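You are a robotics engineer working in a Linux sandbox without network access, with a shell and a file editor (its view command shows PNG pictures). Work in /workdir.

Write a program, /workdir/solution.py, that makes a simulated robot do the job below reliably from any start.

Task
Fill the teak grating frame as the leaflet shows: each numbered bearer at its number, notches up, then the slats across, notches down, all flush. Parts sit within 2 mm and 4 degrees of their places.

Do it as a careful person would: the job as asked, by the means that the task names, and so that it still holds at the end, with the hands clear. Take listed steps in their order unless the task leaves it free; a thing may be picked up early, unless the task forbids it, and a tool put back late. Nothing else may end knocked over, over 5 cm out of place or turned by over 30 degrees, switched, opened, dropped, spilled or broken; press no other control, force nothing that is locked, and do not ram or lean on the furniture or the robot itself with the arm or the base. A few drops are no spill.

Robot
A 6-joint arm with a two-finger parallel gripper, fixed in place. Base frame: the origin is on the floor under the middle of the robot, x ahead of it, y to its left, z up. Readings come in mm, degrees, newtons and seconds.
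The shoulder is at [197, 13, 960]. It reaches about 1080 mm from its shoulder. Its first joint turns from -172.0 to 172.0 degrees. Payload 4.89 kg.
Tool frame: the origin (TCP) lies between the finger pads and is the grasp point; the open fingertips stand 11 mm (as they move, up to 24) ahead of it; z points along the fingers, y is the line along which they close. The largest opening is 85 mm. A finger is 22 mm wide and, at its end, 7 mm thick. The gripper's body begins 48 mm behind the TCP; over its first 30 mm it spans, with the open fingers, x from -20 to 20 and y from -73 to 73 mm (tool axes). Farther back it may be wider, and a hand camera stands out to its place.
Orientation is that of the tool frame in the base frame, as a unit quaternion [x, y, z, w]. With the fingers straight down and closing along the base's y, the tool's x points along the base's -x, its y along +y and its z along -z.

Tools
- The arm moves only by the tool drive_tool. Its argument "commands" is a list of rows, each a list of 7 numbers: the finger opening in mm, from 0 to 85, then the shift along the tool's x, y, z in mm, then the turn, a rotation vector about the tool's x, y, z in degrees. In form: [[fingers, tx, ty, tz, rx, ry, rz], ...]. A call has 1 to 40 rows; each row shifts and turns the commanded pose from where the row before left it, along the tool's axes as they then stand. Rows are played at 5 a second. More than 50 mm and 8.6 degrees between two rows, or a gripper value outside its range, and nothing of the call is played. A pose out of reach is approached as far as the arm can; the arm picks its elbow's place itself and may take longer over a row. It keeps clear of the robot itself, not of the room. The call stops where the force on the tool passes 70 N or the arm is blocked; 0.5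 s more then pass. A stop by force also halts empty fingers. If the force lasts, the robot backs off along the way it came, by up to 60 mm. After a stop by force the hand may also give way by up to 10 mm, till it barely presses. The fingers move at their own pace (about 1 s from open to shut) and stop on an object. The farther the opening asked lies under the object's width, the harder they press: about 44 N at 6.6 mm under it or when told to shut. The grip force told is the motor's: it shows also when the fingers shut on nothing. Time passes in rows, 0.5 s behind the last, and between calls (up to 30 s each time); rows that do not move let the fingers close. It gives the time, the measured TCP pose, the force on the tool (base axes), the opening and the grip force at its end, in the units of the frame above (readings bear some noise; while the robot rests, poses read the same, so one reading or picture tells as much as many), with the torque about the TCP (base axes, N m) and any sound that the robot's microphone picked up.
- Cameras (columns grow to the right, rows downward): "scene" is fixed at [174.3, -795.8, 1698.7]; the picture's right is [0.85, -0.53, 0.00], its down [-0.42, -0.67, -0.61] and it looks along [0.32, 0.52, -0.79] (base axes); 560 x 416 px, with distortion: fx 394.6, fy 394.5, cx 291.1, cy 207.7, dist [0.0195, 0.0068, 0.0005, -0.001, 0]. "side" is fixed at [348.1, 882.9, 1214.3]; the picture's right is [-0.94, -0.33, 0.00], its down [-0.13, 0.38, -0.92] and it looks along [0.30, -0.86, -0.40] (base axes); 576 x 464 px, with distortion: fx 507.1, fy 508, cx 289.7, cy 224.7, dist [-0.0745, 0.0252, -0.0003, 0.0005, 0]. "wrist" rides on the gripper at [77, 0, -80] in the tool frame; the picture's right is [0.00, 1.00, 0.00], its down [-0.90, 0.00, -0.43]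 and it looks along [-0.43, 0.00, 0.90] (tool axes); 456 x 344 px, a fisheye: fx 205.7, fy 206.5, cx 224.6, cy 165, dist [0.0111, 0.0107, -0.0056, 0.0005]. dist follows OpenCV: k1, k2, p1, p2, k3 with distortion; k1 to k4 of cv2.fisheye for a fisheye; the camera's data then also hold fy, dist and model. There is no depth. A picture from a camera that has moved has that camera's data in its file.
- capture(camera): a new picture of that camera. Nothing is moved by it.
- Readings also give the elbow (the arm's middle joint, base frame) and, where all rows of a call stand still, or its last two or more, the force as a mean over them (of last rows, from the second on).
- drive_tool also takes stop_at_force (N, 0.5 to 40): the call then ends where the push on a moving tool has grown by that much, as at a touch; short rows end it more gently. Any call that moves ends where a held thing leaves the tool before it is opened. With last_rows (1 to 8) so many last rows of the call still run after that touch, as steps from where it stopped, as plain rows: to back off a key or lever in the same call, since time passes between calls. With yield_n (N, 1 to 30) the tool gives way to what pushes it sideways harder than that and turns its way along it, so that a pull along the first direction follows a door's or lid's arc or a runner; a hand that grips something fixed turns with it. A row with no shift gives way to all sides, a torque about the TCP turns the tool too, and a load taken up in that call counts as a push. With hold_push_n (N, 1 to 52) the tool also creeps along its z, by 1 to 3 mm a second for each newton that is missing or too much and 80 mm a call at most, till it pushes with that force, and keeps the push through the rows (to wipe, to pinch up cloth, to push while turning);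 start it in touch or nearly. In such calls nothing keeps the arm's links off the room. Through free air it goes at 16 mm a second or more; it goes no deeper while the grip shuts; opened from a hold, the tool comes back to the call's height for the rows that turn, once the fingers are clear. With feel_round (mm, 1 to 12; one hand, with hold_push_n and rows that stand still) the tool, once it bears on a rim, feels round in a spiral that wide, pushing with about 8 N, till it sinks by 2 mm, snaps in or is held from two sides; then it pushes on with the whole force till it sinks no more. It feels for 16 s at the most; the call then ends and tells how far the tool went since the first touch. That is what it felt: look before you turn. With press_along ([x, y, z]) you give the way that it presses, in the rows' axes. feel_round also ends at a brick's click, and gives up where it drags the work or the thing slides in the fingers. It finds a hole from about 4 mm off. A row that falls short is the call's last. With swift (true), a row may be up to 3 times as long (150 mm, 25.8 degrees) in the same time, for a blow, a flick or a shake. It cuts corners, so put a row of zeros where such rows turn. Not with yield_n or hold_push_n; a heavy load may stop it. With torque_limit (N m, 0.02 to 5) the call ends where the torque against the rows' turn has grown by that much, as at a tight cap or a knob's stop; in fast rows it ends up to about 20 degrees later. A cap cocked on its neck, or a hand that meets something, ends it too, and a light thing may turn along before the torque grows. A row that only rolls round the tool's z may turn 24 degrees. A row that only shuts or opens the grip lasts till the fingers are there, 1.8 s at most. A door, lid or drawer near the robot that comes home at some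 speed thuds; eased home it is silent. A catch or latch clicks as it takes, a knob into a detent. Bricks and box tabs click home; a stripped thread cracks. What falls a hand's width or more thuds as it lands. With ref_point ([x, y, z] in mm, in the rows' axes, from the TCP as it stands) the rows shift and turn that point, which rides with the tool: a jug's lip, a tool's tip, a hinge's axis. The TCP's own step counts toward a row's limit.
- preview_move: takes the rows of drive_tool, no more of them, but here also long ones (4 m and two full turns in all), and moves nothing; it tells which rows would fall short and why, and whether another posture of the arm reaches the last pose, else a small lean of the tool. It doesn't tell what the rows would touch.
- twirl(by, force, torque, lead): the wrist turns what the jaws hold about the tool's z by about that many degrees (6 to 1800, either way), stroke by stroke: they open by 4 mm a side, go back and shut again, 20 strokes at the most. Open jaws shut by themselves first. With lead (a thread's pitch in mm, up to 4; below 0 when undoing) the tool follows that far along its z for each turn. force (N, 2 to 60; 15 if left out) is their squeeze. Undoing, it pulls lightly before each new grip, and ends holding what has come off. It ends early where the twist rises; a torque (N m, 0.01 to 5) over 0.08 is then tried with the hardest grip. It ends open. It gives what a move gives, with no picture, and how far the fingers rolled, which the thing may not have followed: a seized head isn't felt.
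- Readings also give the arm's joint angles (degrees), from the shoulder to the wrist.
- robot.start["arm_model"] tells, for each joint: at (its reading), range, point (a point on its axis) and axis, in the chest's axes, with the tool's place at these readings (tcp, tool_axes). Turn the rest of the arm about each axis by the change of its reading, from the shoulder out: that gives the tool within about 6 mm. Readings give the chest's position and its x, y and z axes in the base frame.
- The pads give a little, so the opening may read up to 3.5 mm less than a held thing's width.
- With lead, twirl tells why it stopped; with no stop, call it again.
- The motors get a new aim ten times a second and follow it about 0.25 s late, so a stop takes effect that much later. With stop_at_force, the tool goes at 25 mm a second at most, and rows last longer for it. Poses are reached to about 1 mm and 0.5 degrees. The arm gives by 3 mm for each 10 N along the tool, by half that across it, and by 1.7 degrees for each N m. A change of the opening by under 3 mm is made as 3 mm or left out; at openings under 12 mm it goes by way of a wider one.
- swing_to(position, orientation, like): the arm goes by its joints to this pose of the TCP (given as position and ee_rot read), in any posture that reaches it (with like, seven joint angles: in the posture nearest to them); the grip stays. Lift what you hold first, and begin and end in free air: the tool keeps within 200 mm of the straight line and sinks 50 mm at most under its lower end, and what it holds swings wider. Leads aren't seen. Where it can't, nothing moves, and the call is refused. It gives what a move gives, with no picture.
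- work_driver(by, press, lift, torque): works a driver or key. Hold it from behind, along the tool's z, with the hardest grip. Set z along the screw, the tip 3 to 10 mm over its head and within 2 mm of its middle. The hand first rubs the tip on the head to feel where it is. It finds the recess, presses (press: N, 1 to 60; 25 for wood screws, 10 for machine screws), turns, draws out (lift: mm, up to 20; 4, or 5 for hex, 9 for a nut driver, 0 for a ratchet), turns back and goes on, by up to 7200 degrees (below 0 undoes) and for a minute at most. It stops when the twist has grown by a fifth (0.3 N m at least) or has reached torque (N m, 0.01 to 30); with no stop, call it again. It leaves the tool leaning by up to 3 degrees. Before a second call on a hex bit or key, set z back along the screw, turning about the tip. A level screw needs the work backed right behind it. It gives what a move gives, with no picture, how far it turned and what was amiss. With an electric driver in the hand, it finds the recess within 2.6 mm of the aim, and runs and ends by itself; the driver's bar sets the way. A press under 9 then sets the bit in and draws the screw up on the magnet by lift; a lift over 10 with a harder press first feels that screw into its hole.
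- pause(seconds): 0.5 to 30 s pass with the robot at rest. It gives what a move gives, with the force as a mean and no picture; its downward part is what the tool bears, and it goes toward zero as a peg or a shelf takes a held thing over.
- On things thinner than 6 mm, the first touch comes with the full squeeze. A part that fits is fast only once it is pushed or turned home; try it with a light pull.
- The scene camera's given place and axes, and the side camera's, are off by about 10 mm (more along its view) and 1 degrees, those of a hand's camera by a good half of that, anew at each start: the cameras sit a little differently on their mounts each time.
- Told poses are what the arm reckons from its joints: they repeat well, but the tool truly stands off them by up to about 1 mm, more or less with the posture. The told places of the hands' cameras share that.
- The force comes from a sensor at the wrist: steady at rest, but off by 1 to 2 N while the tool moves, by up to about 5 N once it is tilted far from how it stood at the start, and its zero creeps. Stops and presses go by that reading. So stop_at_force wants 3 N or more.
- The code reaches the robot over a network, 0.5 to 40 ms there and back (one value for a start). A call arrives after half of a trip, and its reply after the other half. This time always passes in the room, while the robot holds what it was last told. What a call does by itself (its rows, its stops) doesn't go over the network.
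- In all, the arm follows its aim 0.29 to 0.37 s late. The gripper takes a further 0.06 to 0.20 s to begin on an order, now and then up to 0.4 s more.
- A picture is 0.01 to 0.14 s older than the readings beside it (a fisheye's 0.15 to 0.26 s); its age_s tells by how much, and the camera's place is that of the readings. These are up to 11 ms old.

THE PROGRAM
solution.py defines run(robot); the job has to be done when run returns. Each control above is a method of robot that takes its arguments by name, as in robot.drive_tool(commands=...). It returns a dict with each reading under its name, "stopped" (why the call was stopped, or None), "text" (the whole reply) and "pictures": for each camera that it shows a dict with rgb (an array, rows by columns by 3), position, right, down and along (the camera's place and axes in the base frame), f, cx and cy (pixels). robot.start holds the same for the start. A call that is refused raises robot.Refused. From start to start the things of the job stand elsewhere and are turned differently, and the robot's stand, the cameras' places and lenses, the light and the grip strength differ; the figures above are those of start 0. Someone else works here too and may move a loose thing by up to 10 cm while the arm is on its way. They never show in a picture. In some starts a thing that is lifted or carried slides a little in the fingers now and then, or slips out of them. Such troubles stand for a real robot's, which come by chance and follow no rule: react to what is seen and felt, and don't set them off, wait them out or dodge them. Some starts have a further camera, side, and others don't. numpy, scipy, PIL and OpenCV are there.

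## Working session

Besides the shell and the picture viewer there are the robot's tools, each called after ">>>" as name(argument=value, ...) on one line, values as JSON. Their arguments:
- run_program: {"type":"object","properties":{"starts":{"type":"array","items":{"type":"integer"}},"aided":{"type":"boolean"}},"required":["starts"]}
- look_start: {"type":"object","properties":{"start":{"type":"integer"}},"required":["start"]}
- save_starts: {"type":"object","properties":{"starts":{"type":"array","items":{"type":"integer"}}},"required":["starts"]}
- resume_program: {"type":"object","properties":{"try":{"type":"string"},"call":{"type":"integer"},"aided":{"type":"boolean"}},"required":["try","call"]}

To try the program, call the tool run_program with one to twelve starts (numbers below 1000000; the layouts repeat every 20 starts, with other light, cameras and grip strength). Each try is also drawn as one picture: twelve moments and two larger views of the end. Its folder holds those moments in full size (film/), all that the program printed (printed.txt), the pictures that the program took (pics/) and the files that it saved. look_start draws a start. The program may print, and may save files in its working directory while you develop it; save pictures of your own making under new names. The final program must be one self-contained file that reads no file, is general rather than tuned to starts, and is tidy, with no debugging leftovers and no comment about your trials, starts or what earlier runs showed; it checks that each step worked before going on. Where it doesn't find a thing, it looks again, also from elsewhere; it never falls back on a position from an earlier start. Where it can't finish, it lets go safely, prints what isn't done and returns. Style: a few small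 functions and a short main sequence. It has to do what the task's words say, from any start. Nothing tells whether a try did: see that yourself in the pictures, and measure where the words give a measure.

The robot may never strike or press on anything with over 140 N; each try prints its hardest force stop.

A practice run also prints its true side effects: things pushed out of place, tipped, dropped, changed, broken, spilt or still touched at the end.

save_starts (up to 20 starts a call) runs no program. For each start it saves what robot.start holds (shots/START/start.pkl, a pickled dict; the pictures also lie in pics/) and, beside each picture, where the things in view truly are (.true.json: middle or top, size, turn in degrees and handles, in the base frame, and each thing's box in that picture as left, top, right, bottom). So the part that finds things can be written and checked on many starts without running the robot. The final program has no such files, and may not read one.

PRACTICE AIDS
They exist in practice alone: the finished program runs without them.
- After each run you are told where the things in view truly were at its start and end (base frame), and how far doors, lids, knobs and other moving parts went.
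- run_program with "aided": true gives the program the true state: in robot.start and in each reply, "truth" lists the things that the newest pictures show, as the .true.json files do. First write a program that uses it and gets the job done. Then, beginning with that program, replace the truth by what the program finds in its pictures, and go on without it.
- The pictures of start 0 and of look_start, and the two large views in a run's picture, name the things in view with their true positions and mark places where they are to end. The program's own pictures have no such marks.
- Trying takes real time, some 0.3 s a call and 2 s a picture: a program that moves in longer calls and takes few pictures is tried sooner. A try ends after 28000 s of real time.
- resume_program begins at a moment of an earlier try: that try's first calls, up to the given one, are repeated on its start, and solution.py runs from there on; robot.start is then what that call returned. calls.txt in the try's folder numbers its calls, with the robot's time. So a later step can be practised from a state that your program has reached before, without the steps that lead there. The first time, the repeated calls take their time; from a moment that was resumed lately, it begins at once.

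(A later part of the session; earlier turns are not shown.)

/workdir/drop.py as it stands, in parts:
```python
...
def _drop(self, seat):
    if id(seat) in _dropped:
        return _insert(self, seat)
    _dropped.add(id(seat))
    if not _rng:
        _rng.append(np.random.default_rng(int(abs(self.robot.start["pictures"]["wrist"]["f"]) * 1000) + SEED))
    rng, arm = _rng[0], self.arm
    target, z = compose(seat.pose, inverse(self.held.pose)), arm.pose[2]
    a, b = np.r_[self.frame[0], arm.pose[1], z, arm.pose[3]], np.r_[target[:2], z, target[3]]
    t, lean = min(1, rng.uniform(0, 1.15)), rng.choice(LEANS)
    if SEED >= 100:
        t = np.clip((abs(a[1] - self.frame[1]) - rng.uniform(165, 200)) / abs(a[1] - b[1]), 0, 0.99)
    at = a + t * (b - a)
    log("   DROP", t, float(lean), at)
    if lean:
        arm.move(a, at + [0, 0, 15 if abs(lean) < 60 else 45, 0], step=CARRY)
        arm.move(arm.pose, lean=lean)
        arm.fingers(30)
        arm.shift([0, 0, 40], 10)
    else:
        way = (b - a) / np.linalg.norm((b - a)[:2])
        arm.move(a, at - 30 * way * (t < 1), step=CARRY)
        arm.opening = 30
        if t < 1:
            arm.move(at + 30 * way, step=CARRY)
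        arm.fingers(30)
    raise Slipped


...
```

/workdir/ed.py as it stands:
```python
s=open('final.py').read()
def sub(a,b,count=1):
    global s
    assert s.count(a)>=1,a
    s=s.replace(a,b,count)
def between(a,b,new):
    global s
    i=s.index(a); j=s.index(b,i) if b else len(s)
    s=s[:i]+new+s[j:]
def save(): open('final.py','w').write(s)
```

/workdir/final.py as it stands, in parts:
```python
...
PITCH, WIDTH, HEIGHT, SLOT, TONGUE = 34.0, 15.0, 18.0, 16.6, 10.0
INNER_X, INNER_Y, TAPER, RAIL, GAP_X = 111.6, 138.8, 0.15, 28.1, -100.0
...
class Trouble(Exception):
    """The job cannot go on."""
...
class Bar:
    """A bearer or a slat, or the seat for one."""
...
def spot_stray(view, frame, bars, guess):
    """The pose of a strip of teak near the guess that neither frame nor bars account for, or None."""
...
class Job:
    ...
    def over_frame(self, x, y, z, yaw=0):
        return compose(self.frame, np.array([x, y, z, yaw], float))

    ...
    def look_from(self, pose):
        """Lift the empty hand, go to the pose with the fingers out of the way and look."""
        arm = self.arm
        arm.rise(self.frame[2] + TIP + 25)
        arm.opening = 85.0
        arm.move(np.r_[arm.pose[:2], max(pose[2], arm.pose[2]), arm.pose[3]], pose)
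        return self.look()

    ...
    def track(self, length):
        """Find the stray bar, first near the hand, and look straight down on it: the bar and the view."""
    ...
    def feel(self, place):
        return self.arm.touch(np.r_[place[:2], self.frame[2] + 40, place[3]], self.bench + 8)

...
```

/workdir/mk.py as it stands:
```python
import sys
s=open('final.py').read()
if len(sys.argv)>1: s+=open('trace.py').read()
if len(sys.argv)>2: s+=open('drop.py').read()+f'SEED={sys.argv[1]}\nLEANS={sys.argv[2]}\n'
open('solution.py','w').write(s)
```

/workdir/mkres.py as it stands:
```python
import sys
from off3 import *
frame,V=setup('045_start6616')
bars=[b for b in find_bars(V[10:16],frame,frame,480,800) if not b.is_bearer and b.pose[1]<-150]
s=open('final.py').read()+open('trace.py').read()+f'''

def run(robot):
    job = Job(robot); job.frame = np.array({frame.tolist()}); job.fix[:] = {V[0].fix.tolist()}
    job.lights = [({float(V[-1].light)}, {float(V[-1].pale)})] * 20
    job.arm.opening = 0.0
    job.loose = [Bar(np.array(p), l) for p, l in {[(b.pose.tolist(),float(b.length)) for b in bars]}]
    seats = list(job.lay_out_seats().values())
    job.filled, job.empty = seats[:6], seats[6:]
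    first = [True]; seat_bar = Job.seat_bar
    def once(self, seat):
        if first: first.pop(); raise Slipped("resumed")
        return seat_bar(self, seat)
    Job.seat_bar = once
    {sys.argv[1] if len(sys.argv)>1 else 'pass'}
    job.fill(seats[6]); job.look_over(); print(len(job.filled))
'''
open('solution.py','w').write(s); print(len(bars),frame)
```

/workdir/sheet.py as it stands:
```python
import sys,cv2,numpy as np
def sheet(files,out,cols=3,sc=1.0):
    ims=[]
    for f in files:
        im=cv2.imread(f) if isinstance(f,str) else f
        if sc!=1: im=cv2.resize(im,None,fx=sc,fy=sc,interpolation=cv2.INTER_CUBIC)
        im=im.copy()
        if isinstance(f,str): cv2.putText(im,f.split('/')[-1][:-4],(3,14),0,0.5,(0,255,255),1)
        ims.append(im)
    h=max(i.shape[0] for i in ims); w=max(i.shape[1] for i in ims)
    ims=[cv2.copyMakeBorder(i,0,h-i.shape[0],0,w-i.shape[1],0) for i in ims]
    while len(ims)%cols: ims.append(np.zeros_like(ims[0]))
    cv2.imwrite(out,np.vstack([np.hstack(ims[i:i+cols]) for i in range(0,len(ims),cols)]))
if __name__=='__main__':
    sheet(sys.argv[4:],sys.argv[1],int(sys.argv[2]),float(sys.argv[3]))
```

>>> run_program(starts=[16,3,12], aided=false)

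```text
start 16: the program ran to its end; ended at 2545 s after 1409 calls; force stops 0; side effects: none; picture: runs/055_start16/film.png
truly, at the start (base frame, mm): grating bearer middle [725.0, 417.0, 749.0], turned 0.0 degrees; grating bearer middle [801.0, 574.0, 749.0], turned 173.0 degrees; grating bearer middle [687.0, 340.0, 749.0], turned -1.0 degrees; grating bearer middle [702.0, 461.0, 749.0], turned 5.0 degrees; grating bearer middle [702.0, 383.0, 749.0], turned 0.0 degrees; grating bearer middle [719.0, 509.0, 749.0], turned 0.0 degrees; grating slat middle [695.0, -117.0, 749.0], turned 2.0 degrees; grating slat middle [680.0, -172.0, 749.0], turned 7.0 degrees; grating slat middle [767.0, -219.0, 749.0], turned 0.0 degrees; grating slat middle [644.0, -257.0, 749.0], turned 1.0 degrees; grating slat middle [679.0, -296.0, 749.0], turned -1.0 degrees; grating slat middle [693.0, -341.0, 749.0], turned 2.0 degrees; grating slat middle [646.0, -454.0, 749.0], turned -174.0 degrees
truly, at the end (base frame, mm): grating bearer middle [617.0, 100.0, 758.0], turned 90.0 degrees; grating bearer middle [651.0, 100.0, 758.0], turned -90.0 degrees; grating bearer middle [685.0, 100.0, 758.0], turned 90.0 degrees; grating bearer middle [719.0, 100.0, 758.0], turned 90.0 degrees; grating bearer middle [753.0, 100.0, 758.0], turned 90.0 degrees; grating bearer middle [787.0, 100.0, 758.0], turned 90.0 degrees; grating slat middle [702.0, 202.0, 758.0], turned 0.0 degrees; grating slat middle [702.0, 168.0, 758.0], turned 0.0 degrees; grating slat middle [702.0, 134.0, 758.0], turned 0.0 degrees; grating slat middle [702.0, 100.0, 758.0], turned 0.0 degrees; grating slat middle [702.0, 66.0, 758.0], turned 0.0 degrees; grating slat middle [702.0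, 32.0, 758.0], turned 0.0 degrees; grating slat middle [702.0, -2.0, 758.0], turned -180.0 degrees; leaflet middle [1064.0, -22.0, 873.0], turned -90.0 degrees

start 3: the program ran to its end; ended at 2329 s after 1267 calls; force stops 0; side effects: none; picture: runs/055_start3/film.png
truly, at the start (base frame, mm): grating bearer middle [639.0, 382.0, 749.0], turned -1.0 degrees; grating bearer middle [696.0, 531.0, 749.0], turned 7.0 degrees; grating bearer middle [609.0, 267.0, 749.0], turned 0.0 degrees; grating bearer middle [655.0, 422.0, 749.0], turned -2.0 degrees; grating bearer middle [599.0, 319.0, 749.0], turned 6.0 degrees; grating bearer middle [658.0, 481.0, 749.0], turned 0.0 degrees; grating slat middle [600.0, -170.0, 749.0], turned 4.0 degrees; grating slat middle [645.0, -228.0, 749.0], turned -1.0 degrees; grating slat middle [661.0, -271.0, 749.0], turned 4.0 degrees; grating slat middle [642.0, -310.0, 749.0], turned 0.0 degrees; grating slat middle [655.0, -346.0, 749.0], turned -1.0 degrees; grating slat middle [659.0, -380.0, 749.0], turned 0.0 degrees; grating slat middle [700.0, -461.0, 749.0], turned 160.0 degrees
truly, at the end (base frame, mm): grating bearer middle [567.0, 50.0, 758.0], turned 90.0 degrees; grating bearer middle [601.0, 50.0, 758.0], turned 90.0 degrees; grating bearer middle [635.0, 50.0, 758.0], turned 90.0 degrees; grating bearer middle [669.0, 50.0, 758.0], turned 90.0 degrees; grating bearer middle [703.0, 50.0, 758.0], turned 90.0 degrees; grating bearer middle [737.0, 50.0, 758.0], turned 90.0 degrees; grating slat middle [652.0, 152.0, 758.0], turned 0.0 degrees; grating slat middle [652.0, 118.0, 758.0], turned 0.0 degrees; grating slat middle [652.0, 84.0, 758.0], turned 0.0 degrees; grating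 slat middle [652.0, 50.0, 758.0], turned 0.0 degrees; grating slat middle [652.0, 16.0, 758.0], turned 0.0 degrees; grating slat middle [652.0, -18.0, 758.0], turned 0.0 degrees; grating slat middle [652.0, -52.0, 758.0], turned 180.0 degrees; leaflet middle [944.0, 134.0, 873.0], turned -85.0 degrees

start 12: the program ran to its end; ended at 2093 s after 1113 calls; force stops 0; side effects: none; picture: runs/055_start12/film.png
truly, at the start (base frame, mm): grating bearer middle [601.0, 271.0, 749.0], turned -1.0 degrees; grating bearer middle [684.0, 478.0, 749.0], turned -165.0 degrees; grating bearer middle [598.0, 185.0, 749.0], turned 7.0 degrees; grating bearer middle [593.0, 316.0, 749.0], turned -4.0 degrees; grating bearer middle [602.0, 233.0, 749.0], turned 0.0 degrees; grating bearer middle [592.0, 375.0, 749.0], turned 0.0 degrees; grating slat middle [565.0, -282.0, 749.0], turned -7.0 degrees; grating slat middle [610.0, -338.0, 749.0], turned 0.0 degrees; grating slat middle [599.0, -373.0, 749.0], turned -1.0 degrees; grating slat middle [608.0, -408.0, 749.0], turned -1.0 degrees; grating slat middle [608.0, -450.0, 749.0], turned 0.0 degrees; grating slat middle [661.0, -499.0, 749.0], turned 8.0 degrees; grating slat middle [596.0, -597.0, 749.0], turned -11.0 degrees
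truly, at the end (base frame, mm): grating bearer middle [517.0, -50.0, 758.0], turned 90.0 degrees; grating bearer middle [551.0, -50.0, 758.0], turned -90.0 degrees; grating bearer middle [585.0, -50.0, 758.0], turned 90.0 degrees; grating bearer middle [619.0, -50.0, 758.0], turned 90.0 degrees; grating bearer middle [653.0, -50.0, 758.0], turned 90.0 degrees; grating bearer middle [687.0, -50.0, 758.0], turned 90.0 degrees; grating slat middle [602.0, 52.0, 758.0], turned 0.0 degrees; grating slat middle [602.0, 18.0, 758.0], turned 0.0 degrees; grating slat middle [602.0, -16.0, 758.0], turned 0.0 degrees; grating slat middle [602.0, -50.0, 758.0], turned 0.0 degrees; grating slat middle [609.0, -194.0, 776.0], turned 4.0 degrees; grating slat middle [661.0, -499.0, 749.0], turned 8.0 degrees; grating slat middle [596.0, -597.0, 749.0], turned -11.0 degrees
Stopped: a bar was not found
Not in the frame: slat 5, slat 6, slat 7
```

```bash
cd /workdir; for s in 16 3 12; do echo start $s; awk '/^(bearer|slat) /{if(n)print n, r, "drags",d; n=$1" "$2; r=0; d=0} /^RETRIEVE/{r++} /   drag/{d++} END{print n,r,"drags",d}' runs/055_start$s/log.txt | tr '\n' ';'; echo; done; tail -22 runs/055_start12/log.txt | cut -c1-120; P=runs/055_start12/pics; L=$(ls $P/*wrist.png | sort -V | tail -8|head -4); python3 sheet.py v/a.png 2 1.5 $L
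```

```text
start 16
bearer 1 4 drags 0;bearer 2 3 drags 0;bearer 3 2 drags 0;bearer 4 2 drags 0;bearer 5 3 drags 0;bearer 6 2 drags 0;slat 7 4 drags 0;slat 8 4 drags 0;slat 9 1 drags 0;slat 10 2 drags 0;slat 11 3 drags 0;slat 12 5 drags 0;slat 13 1 drags 0;
start 3
bearer 1 3 drags 0;bearer 2 4 drags 0;bearer 3 1 drags 0;bearer 4 3 drags 0;bearer 5 2 drags 0;bearer 6 2 drags 0;slat 7 2 drags 0;slat 8 2 drags 0;slat 9 1 drags 0;slat 10 3 drags 0;slat 11 2 drags 0;slat 12 5 drags 0;slat 13 2 drags 0;
start 12
bearer 1 2 drags 0;bearer 2 2 drags 0;bearer 3 2 drags 0;bearer 4 3 drags 0;bearer 5 2 drags 0;bearer 6 4 drags 0;slat 7 2 drags 0;slat 8 5 drags 0;slat 9 3 drags 0;slat 10 2 drags 0;slat 11 0 drags 0;
   insert True [576.6, -50.0, 792.3, 0.23]
   touch [603.33, -49.79, 782.4, 0.03] 767.3
   press -0.1 True
SEAT True 2011.8
slat 11 2011.8
view 148 [598.2, -450.6, 927.5, 0.23] 85.2
   inspect [608.83, -450.61, 758.4, 0.07] 242.26 -> [609.4, -450.6, 758.4, -0.1, 242.5] 3
   plan [609.4, -450.6, 758.4, -0.1, 241.8] [27.0, 0.0, -18.5, 0.0]
view 149 [582.1, -451.4, 802.0, -0.35] 23.2
   grip 14.8 [581.8, -449.8, 777.0, -0.23] [-0.1, -0.9, 1.4]
   take [608.8, -450.4, 758.4, -0.0, 241.8] True 14.8
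   DROP 0.64 -40.0 [586.12, -216.47, 823.5, -0.06]
   ! seat_bar Slipped()
view 150 [586.2, -216.3, 1007.4, -0.0] 85.2
view 151 [602.4, -49.4, 1007.6, -0.0] 85.2
view 152 [603.0, 250.0, 1007.5, -0.0] 85.2
view 153 [603.9, -350.0, 1007.4, 0.0] 85.2
view 154 [600.4, -184.7, 927.6, 5.04] 85.2
view 155 [602.3, 470.5, 1006.4, 0.46] 85.2
view 156 [597.5, -569.2, 1008.6, -0.12] 85.2
   ! track Trouble('a bar was not found')
   ! retrieve Trouble('a bar was not found')
```

View /workdir/v/a.png

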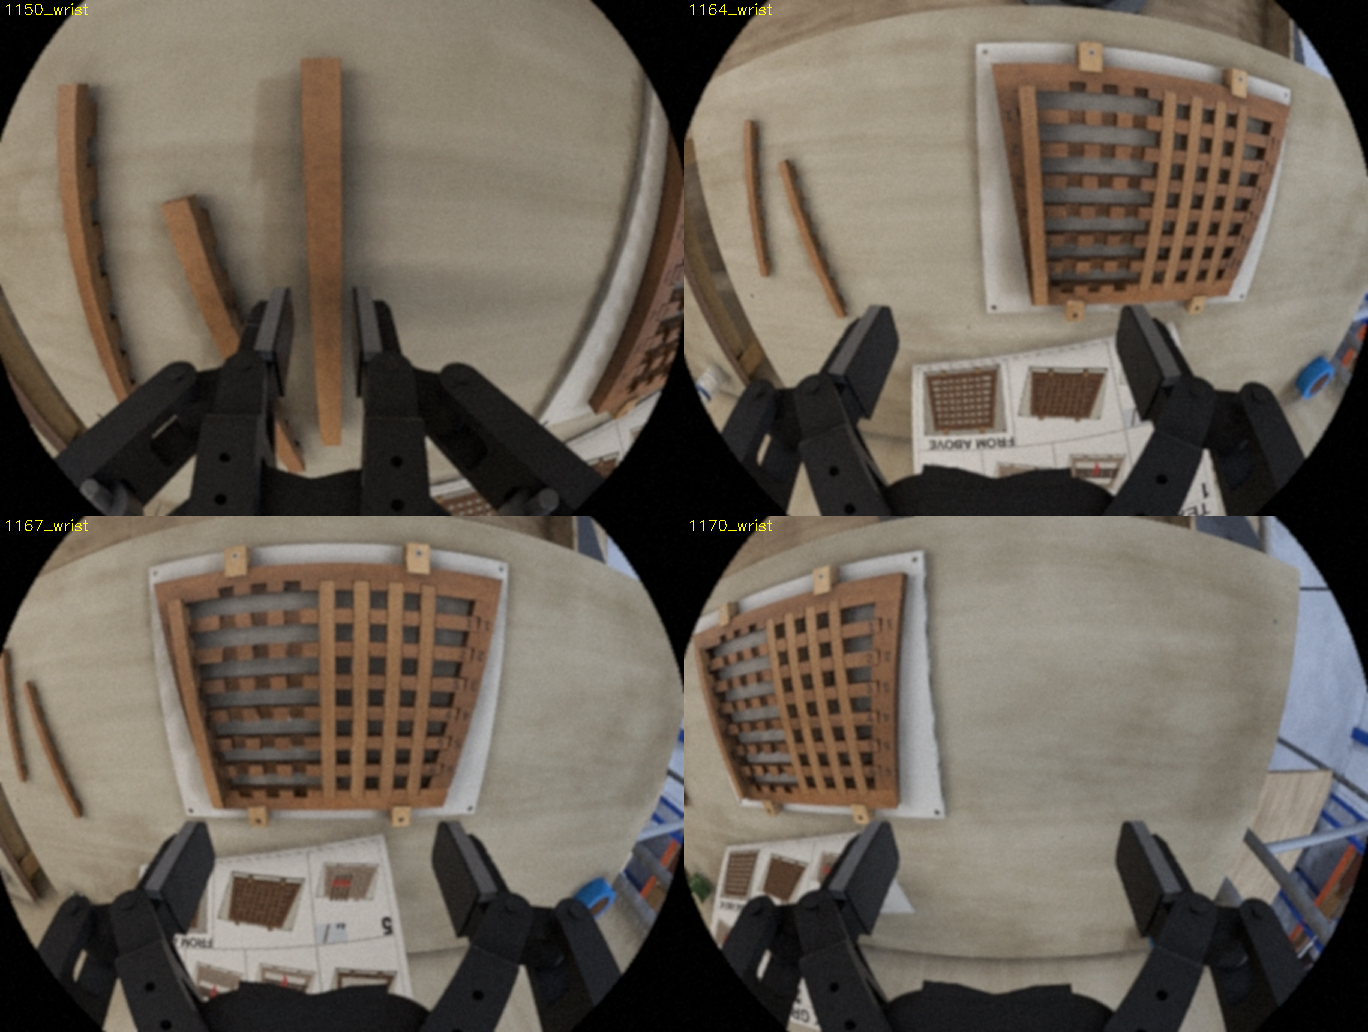

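```bash
cd /workdir && cat > e4.py <<'E'
from ed import *
between('    def track(self, length):','    def feel(self, place):','''    def track(self, length):
        """Find the stray bar, first near the hand, and look straight down on it: the bar and the view."""
        hand, glimpses = np.r_[self.arm.pose[:2], self.frame[2], self.arm.pose[3]], []
        for pose in [hand] + [self.over_frame(0, y, 0) for y in (0, 300, -300, 520, -520)]:
            for height in 240, 160, 120:
                view = self.look_from(pose + [0, 0, height, 0])
                pose = spot_stray(view, self.frame, self.loose + self.filled, Bar(pose, length))
                if pose is None:
                    break
                glimpses.append(pose)
            else:
                return Bar(pose, length), view
        return Bar(self.feel_for_stray(glimpses), length), view

    def feel_for_stray(self, glimpses):
        """Teak hardly shows on teak: feel for a bar on top of the rails and wherever one was glimpsed."""
        slant = np.degrees(np.arctan(TAPER))
        rails = [self.over_frame(0, side * (INNER_Y + RAIL / 2), 0, -side * slant) for side in (-1, 1)]
        rails += [self.over_frame(side * (INNER_X + RAIL / 2), 0, 0, 90) for side in (-1, 1)]
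        for pose in rails + glimpses:
            top = self.feel(pose)
            if top is not None and top > self.frame[2] + HEIGHT / 2:
                return pose
        raise Trouble("a bar was not found")

''')
save()
E
python3 e4.py; awk 'length>120' final.py; grep -n capture runs/055_start12/calls.txt | tail -8 | head -2
sed -e "s/045_start6616/055_start12/; s/b.pose\[1\]<-150/b.pose[1]<-475/; s/seats\[:6\], seats\[6:\]/seats[:10], seats[10:]/; s/job.fill(seats\[6\])/job.fill(seats[10])/" mkres.py > mkres2.py; python3 mkres2.py
```

```text
1080:1080 2020.4 s capture
1094:1094 2041.1 s capture
2 [603.3 -49.8 767.    0. ]
```

>>> resume_program(try="055_start12", call=1091, aided=false)

```text
start 12: the program ran to its end; ended at 2240 s after 99 calls; force stops 0; side effects: none; picture: runs/056_start12/film.png
truly, at the start (base frame, mm): grating bearer middle [601.0, 271.0, 749.0], turned -1.0 degrees; grating bearer middle [684.0, 478.0, 749.0], turned -165.0 degrees; grating bearer middle [598.0, 185.0, 749.0], turned 7.0 degrees; grating bearer middle [593.0, 316.0, 749.0], turned -4.0 degrees; grating bearer middle [602.0, 233.0, 749.0], turned 0.0 degrees; grating bearer middle [592.0, 375.0, 749.0], turned 0.0 degrees; grating slat middle [565.0, -282.0, 749.0], turned -7.0 degrees; grating slat middle [610.0, -338.0, 749.0], turned 0.0 degrees; grating slat middle [599.0, -373.0, 749.0], turned -1.0 degrees; grating slat middle [608.0, -408.0, 749.0], turned -1.0 degrees; grating slat middle [608.0, -450.0, 749.0], turned 0.0 degrees; grating slat middle [661.0, -499.0, 749.0], turned 8.0 degrees; grating slat middle [596.0, -597.0, 749.0], turned -11.0 degrees
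truly, at the end (base frame, mm): grating bearer middle [517.0, -50.0, 758.0], turned 90.0 degrees; grating bearer middle [551.0, -50.0, 758.0], turned -90.0 degrees; grating bearer middle [585.0, -50.0, 758.0], turned 90.0 degrees; grating bearer middle [619.0, -50.0, 758.0], turned 90.0 degrees; grating bearer middle [653.0, -50.0, 758.0], turned 90.0 degrees; grating bearer middle [687.0, -50.0, 758.0], turned 90.0 degrees; grating slat middle [602.0, 52.0, 758.0], turned 0.0 degrees; grating slat middle [602.0, 18.0, 758.0], turned 0.0 degrees; grating slat middle [602.0, -16.0, 758.0], turned 0.0 degrees; grating slat middle [602.0, -50.0, 758.0], turned 0.0 degrees; grating slat middle [602.0, -84.0, 758.0], turned 0.0 degrees; grating slat middle [661.0, -499.0, 749.0], turned 8.0 degrees; grating slat middle [596.0, -597.0, 749.0], turned -11.0 degrees; leaflet middle [934.0, -162.0, 873.0], turned -78.0 degrees
11
```

```bash
cd /workdir && sed -i 's/rng.uniform(165, 200)/rng.uniform(*((165, 200) if SEED < 200 else (115, 200)))/' drop.py && python3 mk.py 200 '[0,0,0,0,40,-40]'
```

```text
(no output)
```

>>> run_program(starts=[1,9,14,18], aided=false)

```text
start 1: the program ran to its end; ended at 2439 s after 1293 calls; force stops 0; side effects: none; picture: runs/057_start1/film.png
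truly, at the start (base frame, mm): grating bearer middle [737.0, 225.0, 749.0], turned 4.0 degrees; grating bearer middle [760.0, 394.0, 749.0], turned -2.0 degrees; grating bearer middle [773.0, 123.0, 749.0], turned 1.0 degrees; grating bearer middle [747.0, 271.0, 749.0], turned -1.0 degrees; grating bearer middle [719.0, 169.0, 749.0], turned -3.0 degrees; grating bearer middle [892.0, 327.0, 749.0], turned -9.0 degrees; grating slat middle [685.0, -339.0, 749.0], turned -1.0 degrees; grating slat middle [769.0, -378.0, 749.0], turned 0.0 degrees; grating slat middle [762.0, -413.0, 749.0], turned 1.0 degrees; grating slat middle [795.0, -457.0, 749.0], turned 3.0 degrees; grating slat middle [758.0, -500.0, 749.0], turned 0.0 degrees; grating slat middle [750.0, -537.0, 749.0], turned 1.0 degrees; grating slat middle [798.0, -620.0, 749.0], turned -14.0 degrees
truly, at the end (base frame, mm): grating bearer middle [667.0, -100.0, 758.0], turned 90.0 degrees; grating bearer middle [701.0, -100.0, 758.0], turned 90.0 degrees; grating bearer middle [735.0, -100.0, 758.0], turned 90.0 degrees; grating bearer middle [769.0, -100.0, 758.0], turned 90.0 degrees; grating bearer middle [803.0, -100.0, 758.0], turned 90.0 degrees; grating bearer middle [837.0, -100.0, 758.0], turned 90.0 degrees; grating slat middle [752.0, 2.0, 758.0], turned 0.0 degrees; grating slat middle [752.0, -32.0, 758.0], turned 0.0 degrees; grating slat middle [752.0, -66.0, 758.0], turned 0.0 degrees; grating slat middle [752.0, -100.0, 758.0], turned 0.0 degrees; grating slat middle [752.0, -134.0, 758.0], turned 0.0 degrees; grating slat middle [752.0, -168.0, 758.0], turned 0.0 degrees; grating slat middle [752.0, -202.0, 758.0], turned 0.0 degrees; leaflet middle [1121.0, -137.0, 873.0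], turned -96.0 degrees

start 9: the program ran to its end; ended at 2461 s after 1390 calls; force stops 0; side effects: none; picture: runs/057_start9/film.png
truly, at the start (base frame, mm): grating bearer middle [652.0, 222.0, 749.0], turned -2.0 degrees; grating bearer middle [622.0, 407.0, 749.0], turned 162.0 degrees; grating bearer middle [676.0, 140.0, 749.0], turned 5.0 degrees; grating bearer middle [650.0, 274.0, 749.0], turned 2.0 degrees; grating bearer middle [652.0, 183.0, 749.0], turned 0.0 degrees; grating bearer middle [628.0, 320.0, 749.0], turned 4.0 degrees; grating slat middle [701.0, -328.0, 749.0], turned 3.0 degrees; grating slat middle [755.0, -368.0, 749.0], turned 0.0 degrees; grating slat middle [641.0, -408.0, 749.0], turned 0.0 degrees; grating slat middle [590.0, -457.0, 749.0], turned 2.0 degrees; grating slat middle [688.0, -505.0, 749.0], turned 1.0 degrees; grating slat middle [622.0, -576.0, 749.0], turned -9.0 degrees; grating slat middle [716.0, -702.0, 749.0], turned 177.0 degrees
truly, at the end (base frame, mm): grating bearer middle [567.0, -100.0, 758.0], turned 90.0 degrees; grating bearer middle [601.0, -100.0, 758.0], turned -90.0 degrees; grating bearer middle [635.0, -100.0, 758.0], turned 90.0 degrees; grating bearer middle [669.0, -100.0, 758.0], turned 90.0 degrees; grating bearer middle [703.0, -100.0, 758.0], turned 90.0 degrees; grating bearer middle [737.0, -100.0, 758.0], turned 90.0 degrees; grating slat middle [652.0, 2.0, 758.0], turned 0.0 degrees; grating slat middle [652.0, -32.0, 758.0], turned 0.0 degrees; grating slat middle [652.0, -66.0, 758.0], turned 0.0 degrees; grating slat middle [652.0, -100.0, 758.0], turned 0.0 degrees; grating slat middle [652.0, -134.0, 758.0], turned 0.0 degrees; grating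 slat middle [652.0, -168.0, 758.0], turned 0.0 degrees; grating slat middle [652.0, -202.0, 758.0], turned -180.0 degrees; leaflet middle [1018.0, -106.0, 873.0], turned -96.0 degrees

start 14: the program ran to its end; ended at 2897 s after 1564 calls; force stops 0; side effects: none; picture: runs/057_start14/film.png
truly, at the start (base frame, mm): grating bearer middle [758.0, 433.0, 749.0], turned -1.0 degrees; grating bearer middle [780.0, 595.0, 749.0], turned -10.0 degrees; grating bearer middle [739.0, 327.0, 749.0], turned -3.0 degrees; grating bearer middle [830.0, 470.0, 749.0], turned 1.0 degrees; grating bearer middle [709.0, 377.0, 749.0], turned -5.0 degrees; grating bearer middle [744.0, 528.0, 749.0], turned 4.0 degrees; grating slat middle [804.0, -131.0, 749.0], turned -9.0 degrees; grating slat middle [758.0, -180.0, 749.0], turned 0.0 degrees; grating slat middle [751.0, -226.0, 749.0], turned 0.0 degrees; grating slat middle [821.0, -269.0, 749.0], turned 180.0 degrees; grating slat middle [767.0, -327.0, 749.0], turned 2.0 degrees; grating slat middle [938.0, -404.0, 749.0], turned 179.0 degrees; grating slat middle [698.0, -497.0, 749.0], turned -180.0 degrees
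truly, at the end (base frame, mm): grating bearer middle [667.0, 100.0, 758.0], turned 90.0 degrees; grating bearer middle [701.0, 100.0, 758.0], turned 90.0 degrees; grating bearer middle [735.0, 100.0, 758.0], turned 90.0 degrees; grating bearer middle [769.0, 100.0, 758.0], turned 90.0 degrees; grating bearer middle [803.0, 100.0, 758.0], turned 90.0 degrees; grating bearer middle [837.0, 100.0, 758.0], turned 90.0 degrees; grating slat middle [752.0, 202.0, 758.0], turned 0.0 degrees; grating slat middle [752.0, 168.0, 758.0], turned 0.0 degrees; grating slat middle [752.0, 134.0, 758.0], turned 0.0 degrees; grating slat middle [752.0, -2.0, 758.0], turned -180.0 degrees; grating slat middle [752.0, 100.0, 758.0], turned 0.0 degrees; grating slat middle [752.0, 66.0, 758.0], turned -180.0 degrees; grating slat middle [752.0, 32.0, 758.0], turned 180.0 degrees; leaflet middle [1083.0, 154.0, 873.0], turned -108.0 degrees

start 18: the program ran to its end; ended at 2287 s after 1306 calls; force stops 0; side effects: none; picture: runs/057_start18/film.png
truly, at the start (base frame, mm): grating bearer middle [720.0, 383.0, 749.0], turned 0.0 degrees; grating bearer middle [777.0, 549.0, 749.0], turned 10.0 degrees; grating bearer middle [668.0, 274.0, 749.0], turned 4.0 degrees; grating bearer middle [702.0, 419.0, 749.0], turned 0.0 degrees; grating bearer middle [696.0, 325.0, 749.0], turned 0.0 degrees; grating bearer middle [697.0, 481.0, 749.0], turned 1.0 degrees; grating slat middle [669.0, -186.0, 749.0], turned 2.0 degrees; grating slat middle [738.0, -234.0, 749.0], turned -179.0 degrees; grating slat middle [700.0, -270.0, 749.0], turned 0.0 degrees; grating slat middle [652.0, -310.0, 749.0], turned -2.0 degrees; grating slat middle [687.0, -349.0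, 749.0], turned -3.0 degrees; grating slat middle [694.0, -398.0, 749.0], turned -1.0 degrees; grating slat middle [660.0, -450.0, 749.0], turned 2.0 degrees
truly, at the end (base frame, mm): grating bearer middle [617.0, 50.0, 758.0], turned 90.0 degrees; grating bearer middle [651.0, 50.0, 758.0], turned 90.0 degrees; grating bearer middle [685.0, 50.0, 758.0], turned 90.0 degrees; grating bearer middle [719.0, 50.0, 758.0], turned 90.0 degrees; grating bearer middle [753.0, 50.0, 758.0], turned 90.0 degrees; grating bearer middle [787.0, 50.0, 758.0], turned 90.0 degrees; grating slat middle [702.0, 151.0, 758.0], turned 0.0 degrees; grating slat middle [702.0, 118.0, 758.0], turned 180.0 degrees; grating slat middle [702.0, 83.0, 758.0], turned 0.0 degrees; grating slat middle [702.0, 50.0, 758.0], turned 0.0 degrees; grating slat middle [702.0, 16.0, 758.0], turned 0.0 degrees; grating slat middle [702.0, -18.0, 758.0], turned 0.0 degrees; grating slat middle [702.0, -52.0, 758.0], turned 0.0 degrees; leaflet middle [1033.0, 60.0, 873.0], turned -78.0 degrees
```

```bash
cd /workdir; for s in 1 9 14 18; do echo start $s drops $(grep -c DROP runs/057_start$s/log.txt); awk '/^(bearer|slat) /{if(n)printf "%s:%d/%d ", n, r, d; n=substr($1,1,1)$2; r=0; d=0} /^RETRIEVE/{r++} /   drag/{d++} END{print n":"r"/"d}' runs/057_start$s/log.txt; done; grep -h -E "Blocked|Trouble" runs/057_*/log.txt | head; cp final.py final_v058.py; python3 mk.py; cmp final.py solution.py && echo clean; python3 -m pyflakes solution.py 2>/dev/null; grep -n -i -E "open\(|log\(|trial|start [0-9]|truth" solution.py
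```

```text
start 1 drops 13
b1:3/0 b2:3/0 b3:3/0 b4:3/0 b5:2/0 b6:2/0 s7:2/0 s8:3/0 s9:2/0 s10:2/0 s11:2/0 s12:2/0 s13:3/0
start 9 drops 13
b1:2/0 b2:3/0 b3:3/0 b4:2/0 b5:2/0 b6:2/0 s7:2/0 s8:3/0 s9:3/0 s10:3/0 s11:2/0 s12:2/0 s13:3/0
start 14 drops 13
b1:3/0 b2:9/1 b3:6/1 b4:3/0 b5:1/0 b6:2/0 s7:2/0 s8:2/0 s9:2/0 s10:1/0 s11:1/0 s12:2/0 s13:5/0
start 18 drops 13
b1:2/0 b2:4/0 b3:2/0 b4:3/0 b5:2/0 b6:3/0 s7:2/0 s8:2/0 s9:2/0 s10:2/0 s11:2/0 s12:2/0 s13:2/0
clean
226:        red, green, blue = np.moveaxis(np.log(np.maximum(rgb, 0) + 8), -1, 0)
466:        shade = np.log(np.maximum(colours, 8))
```

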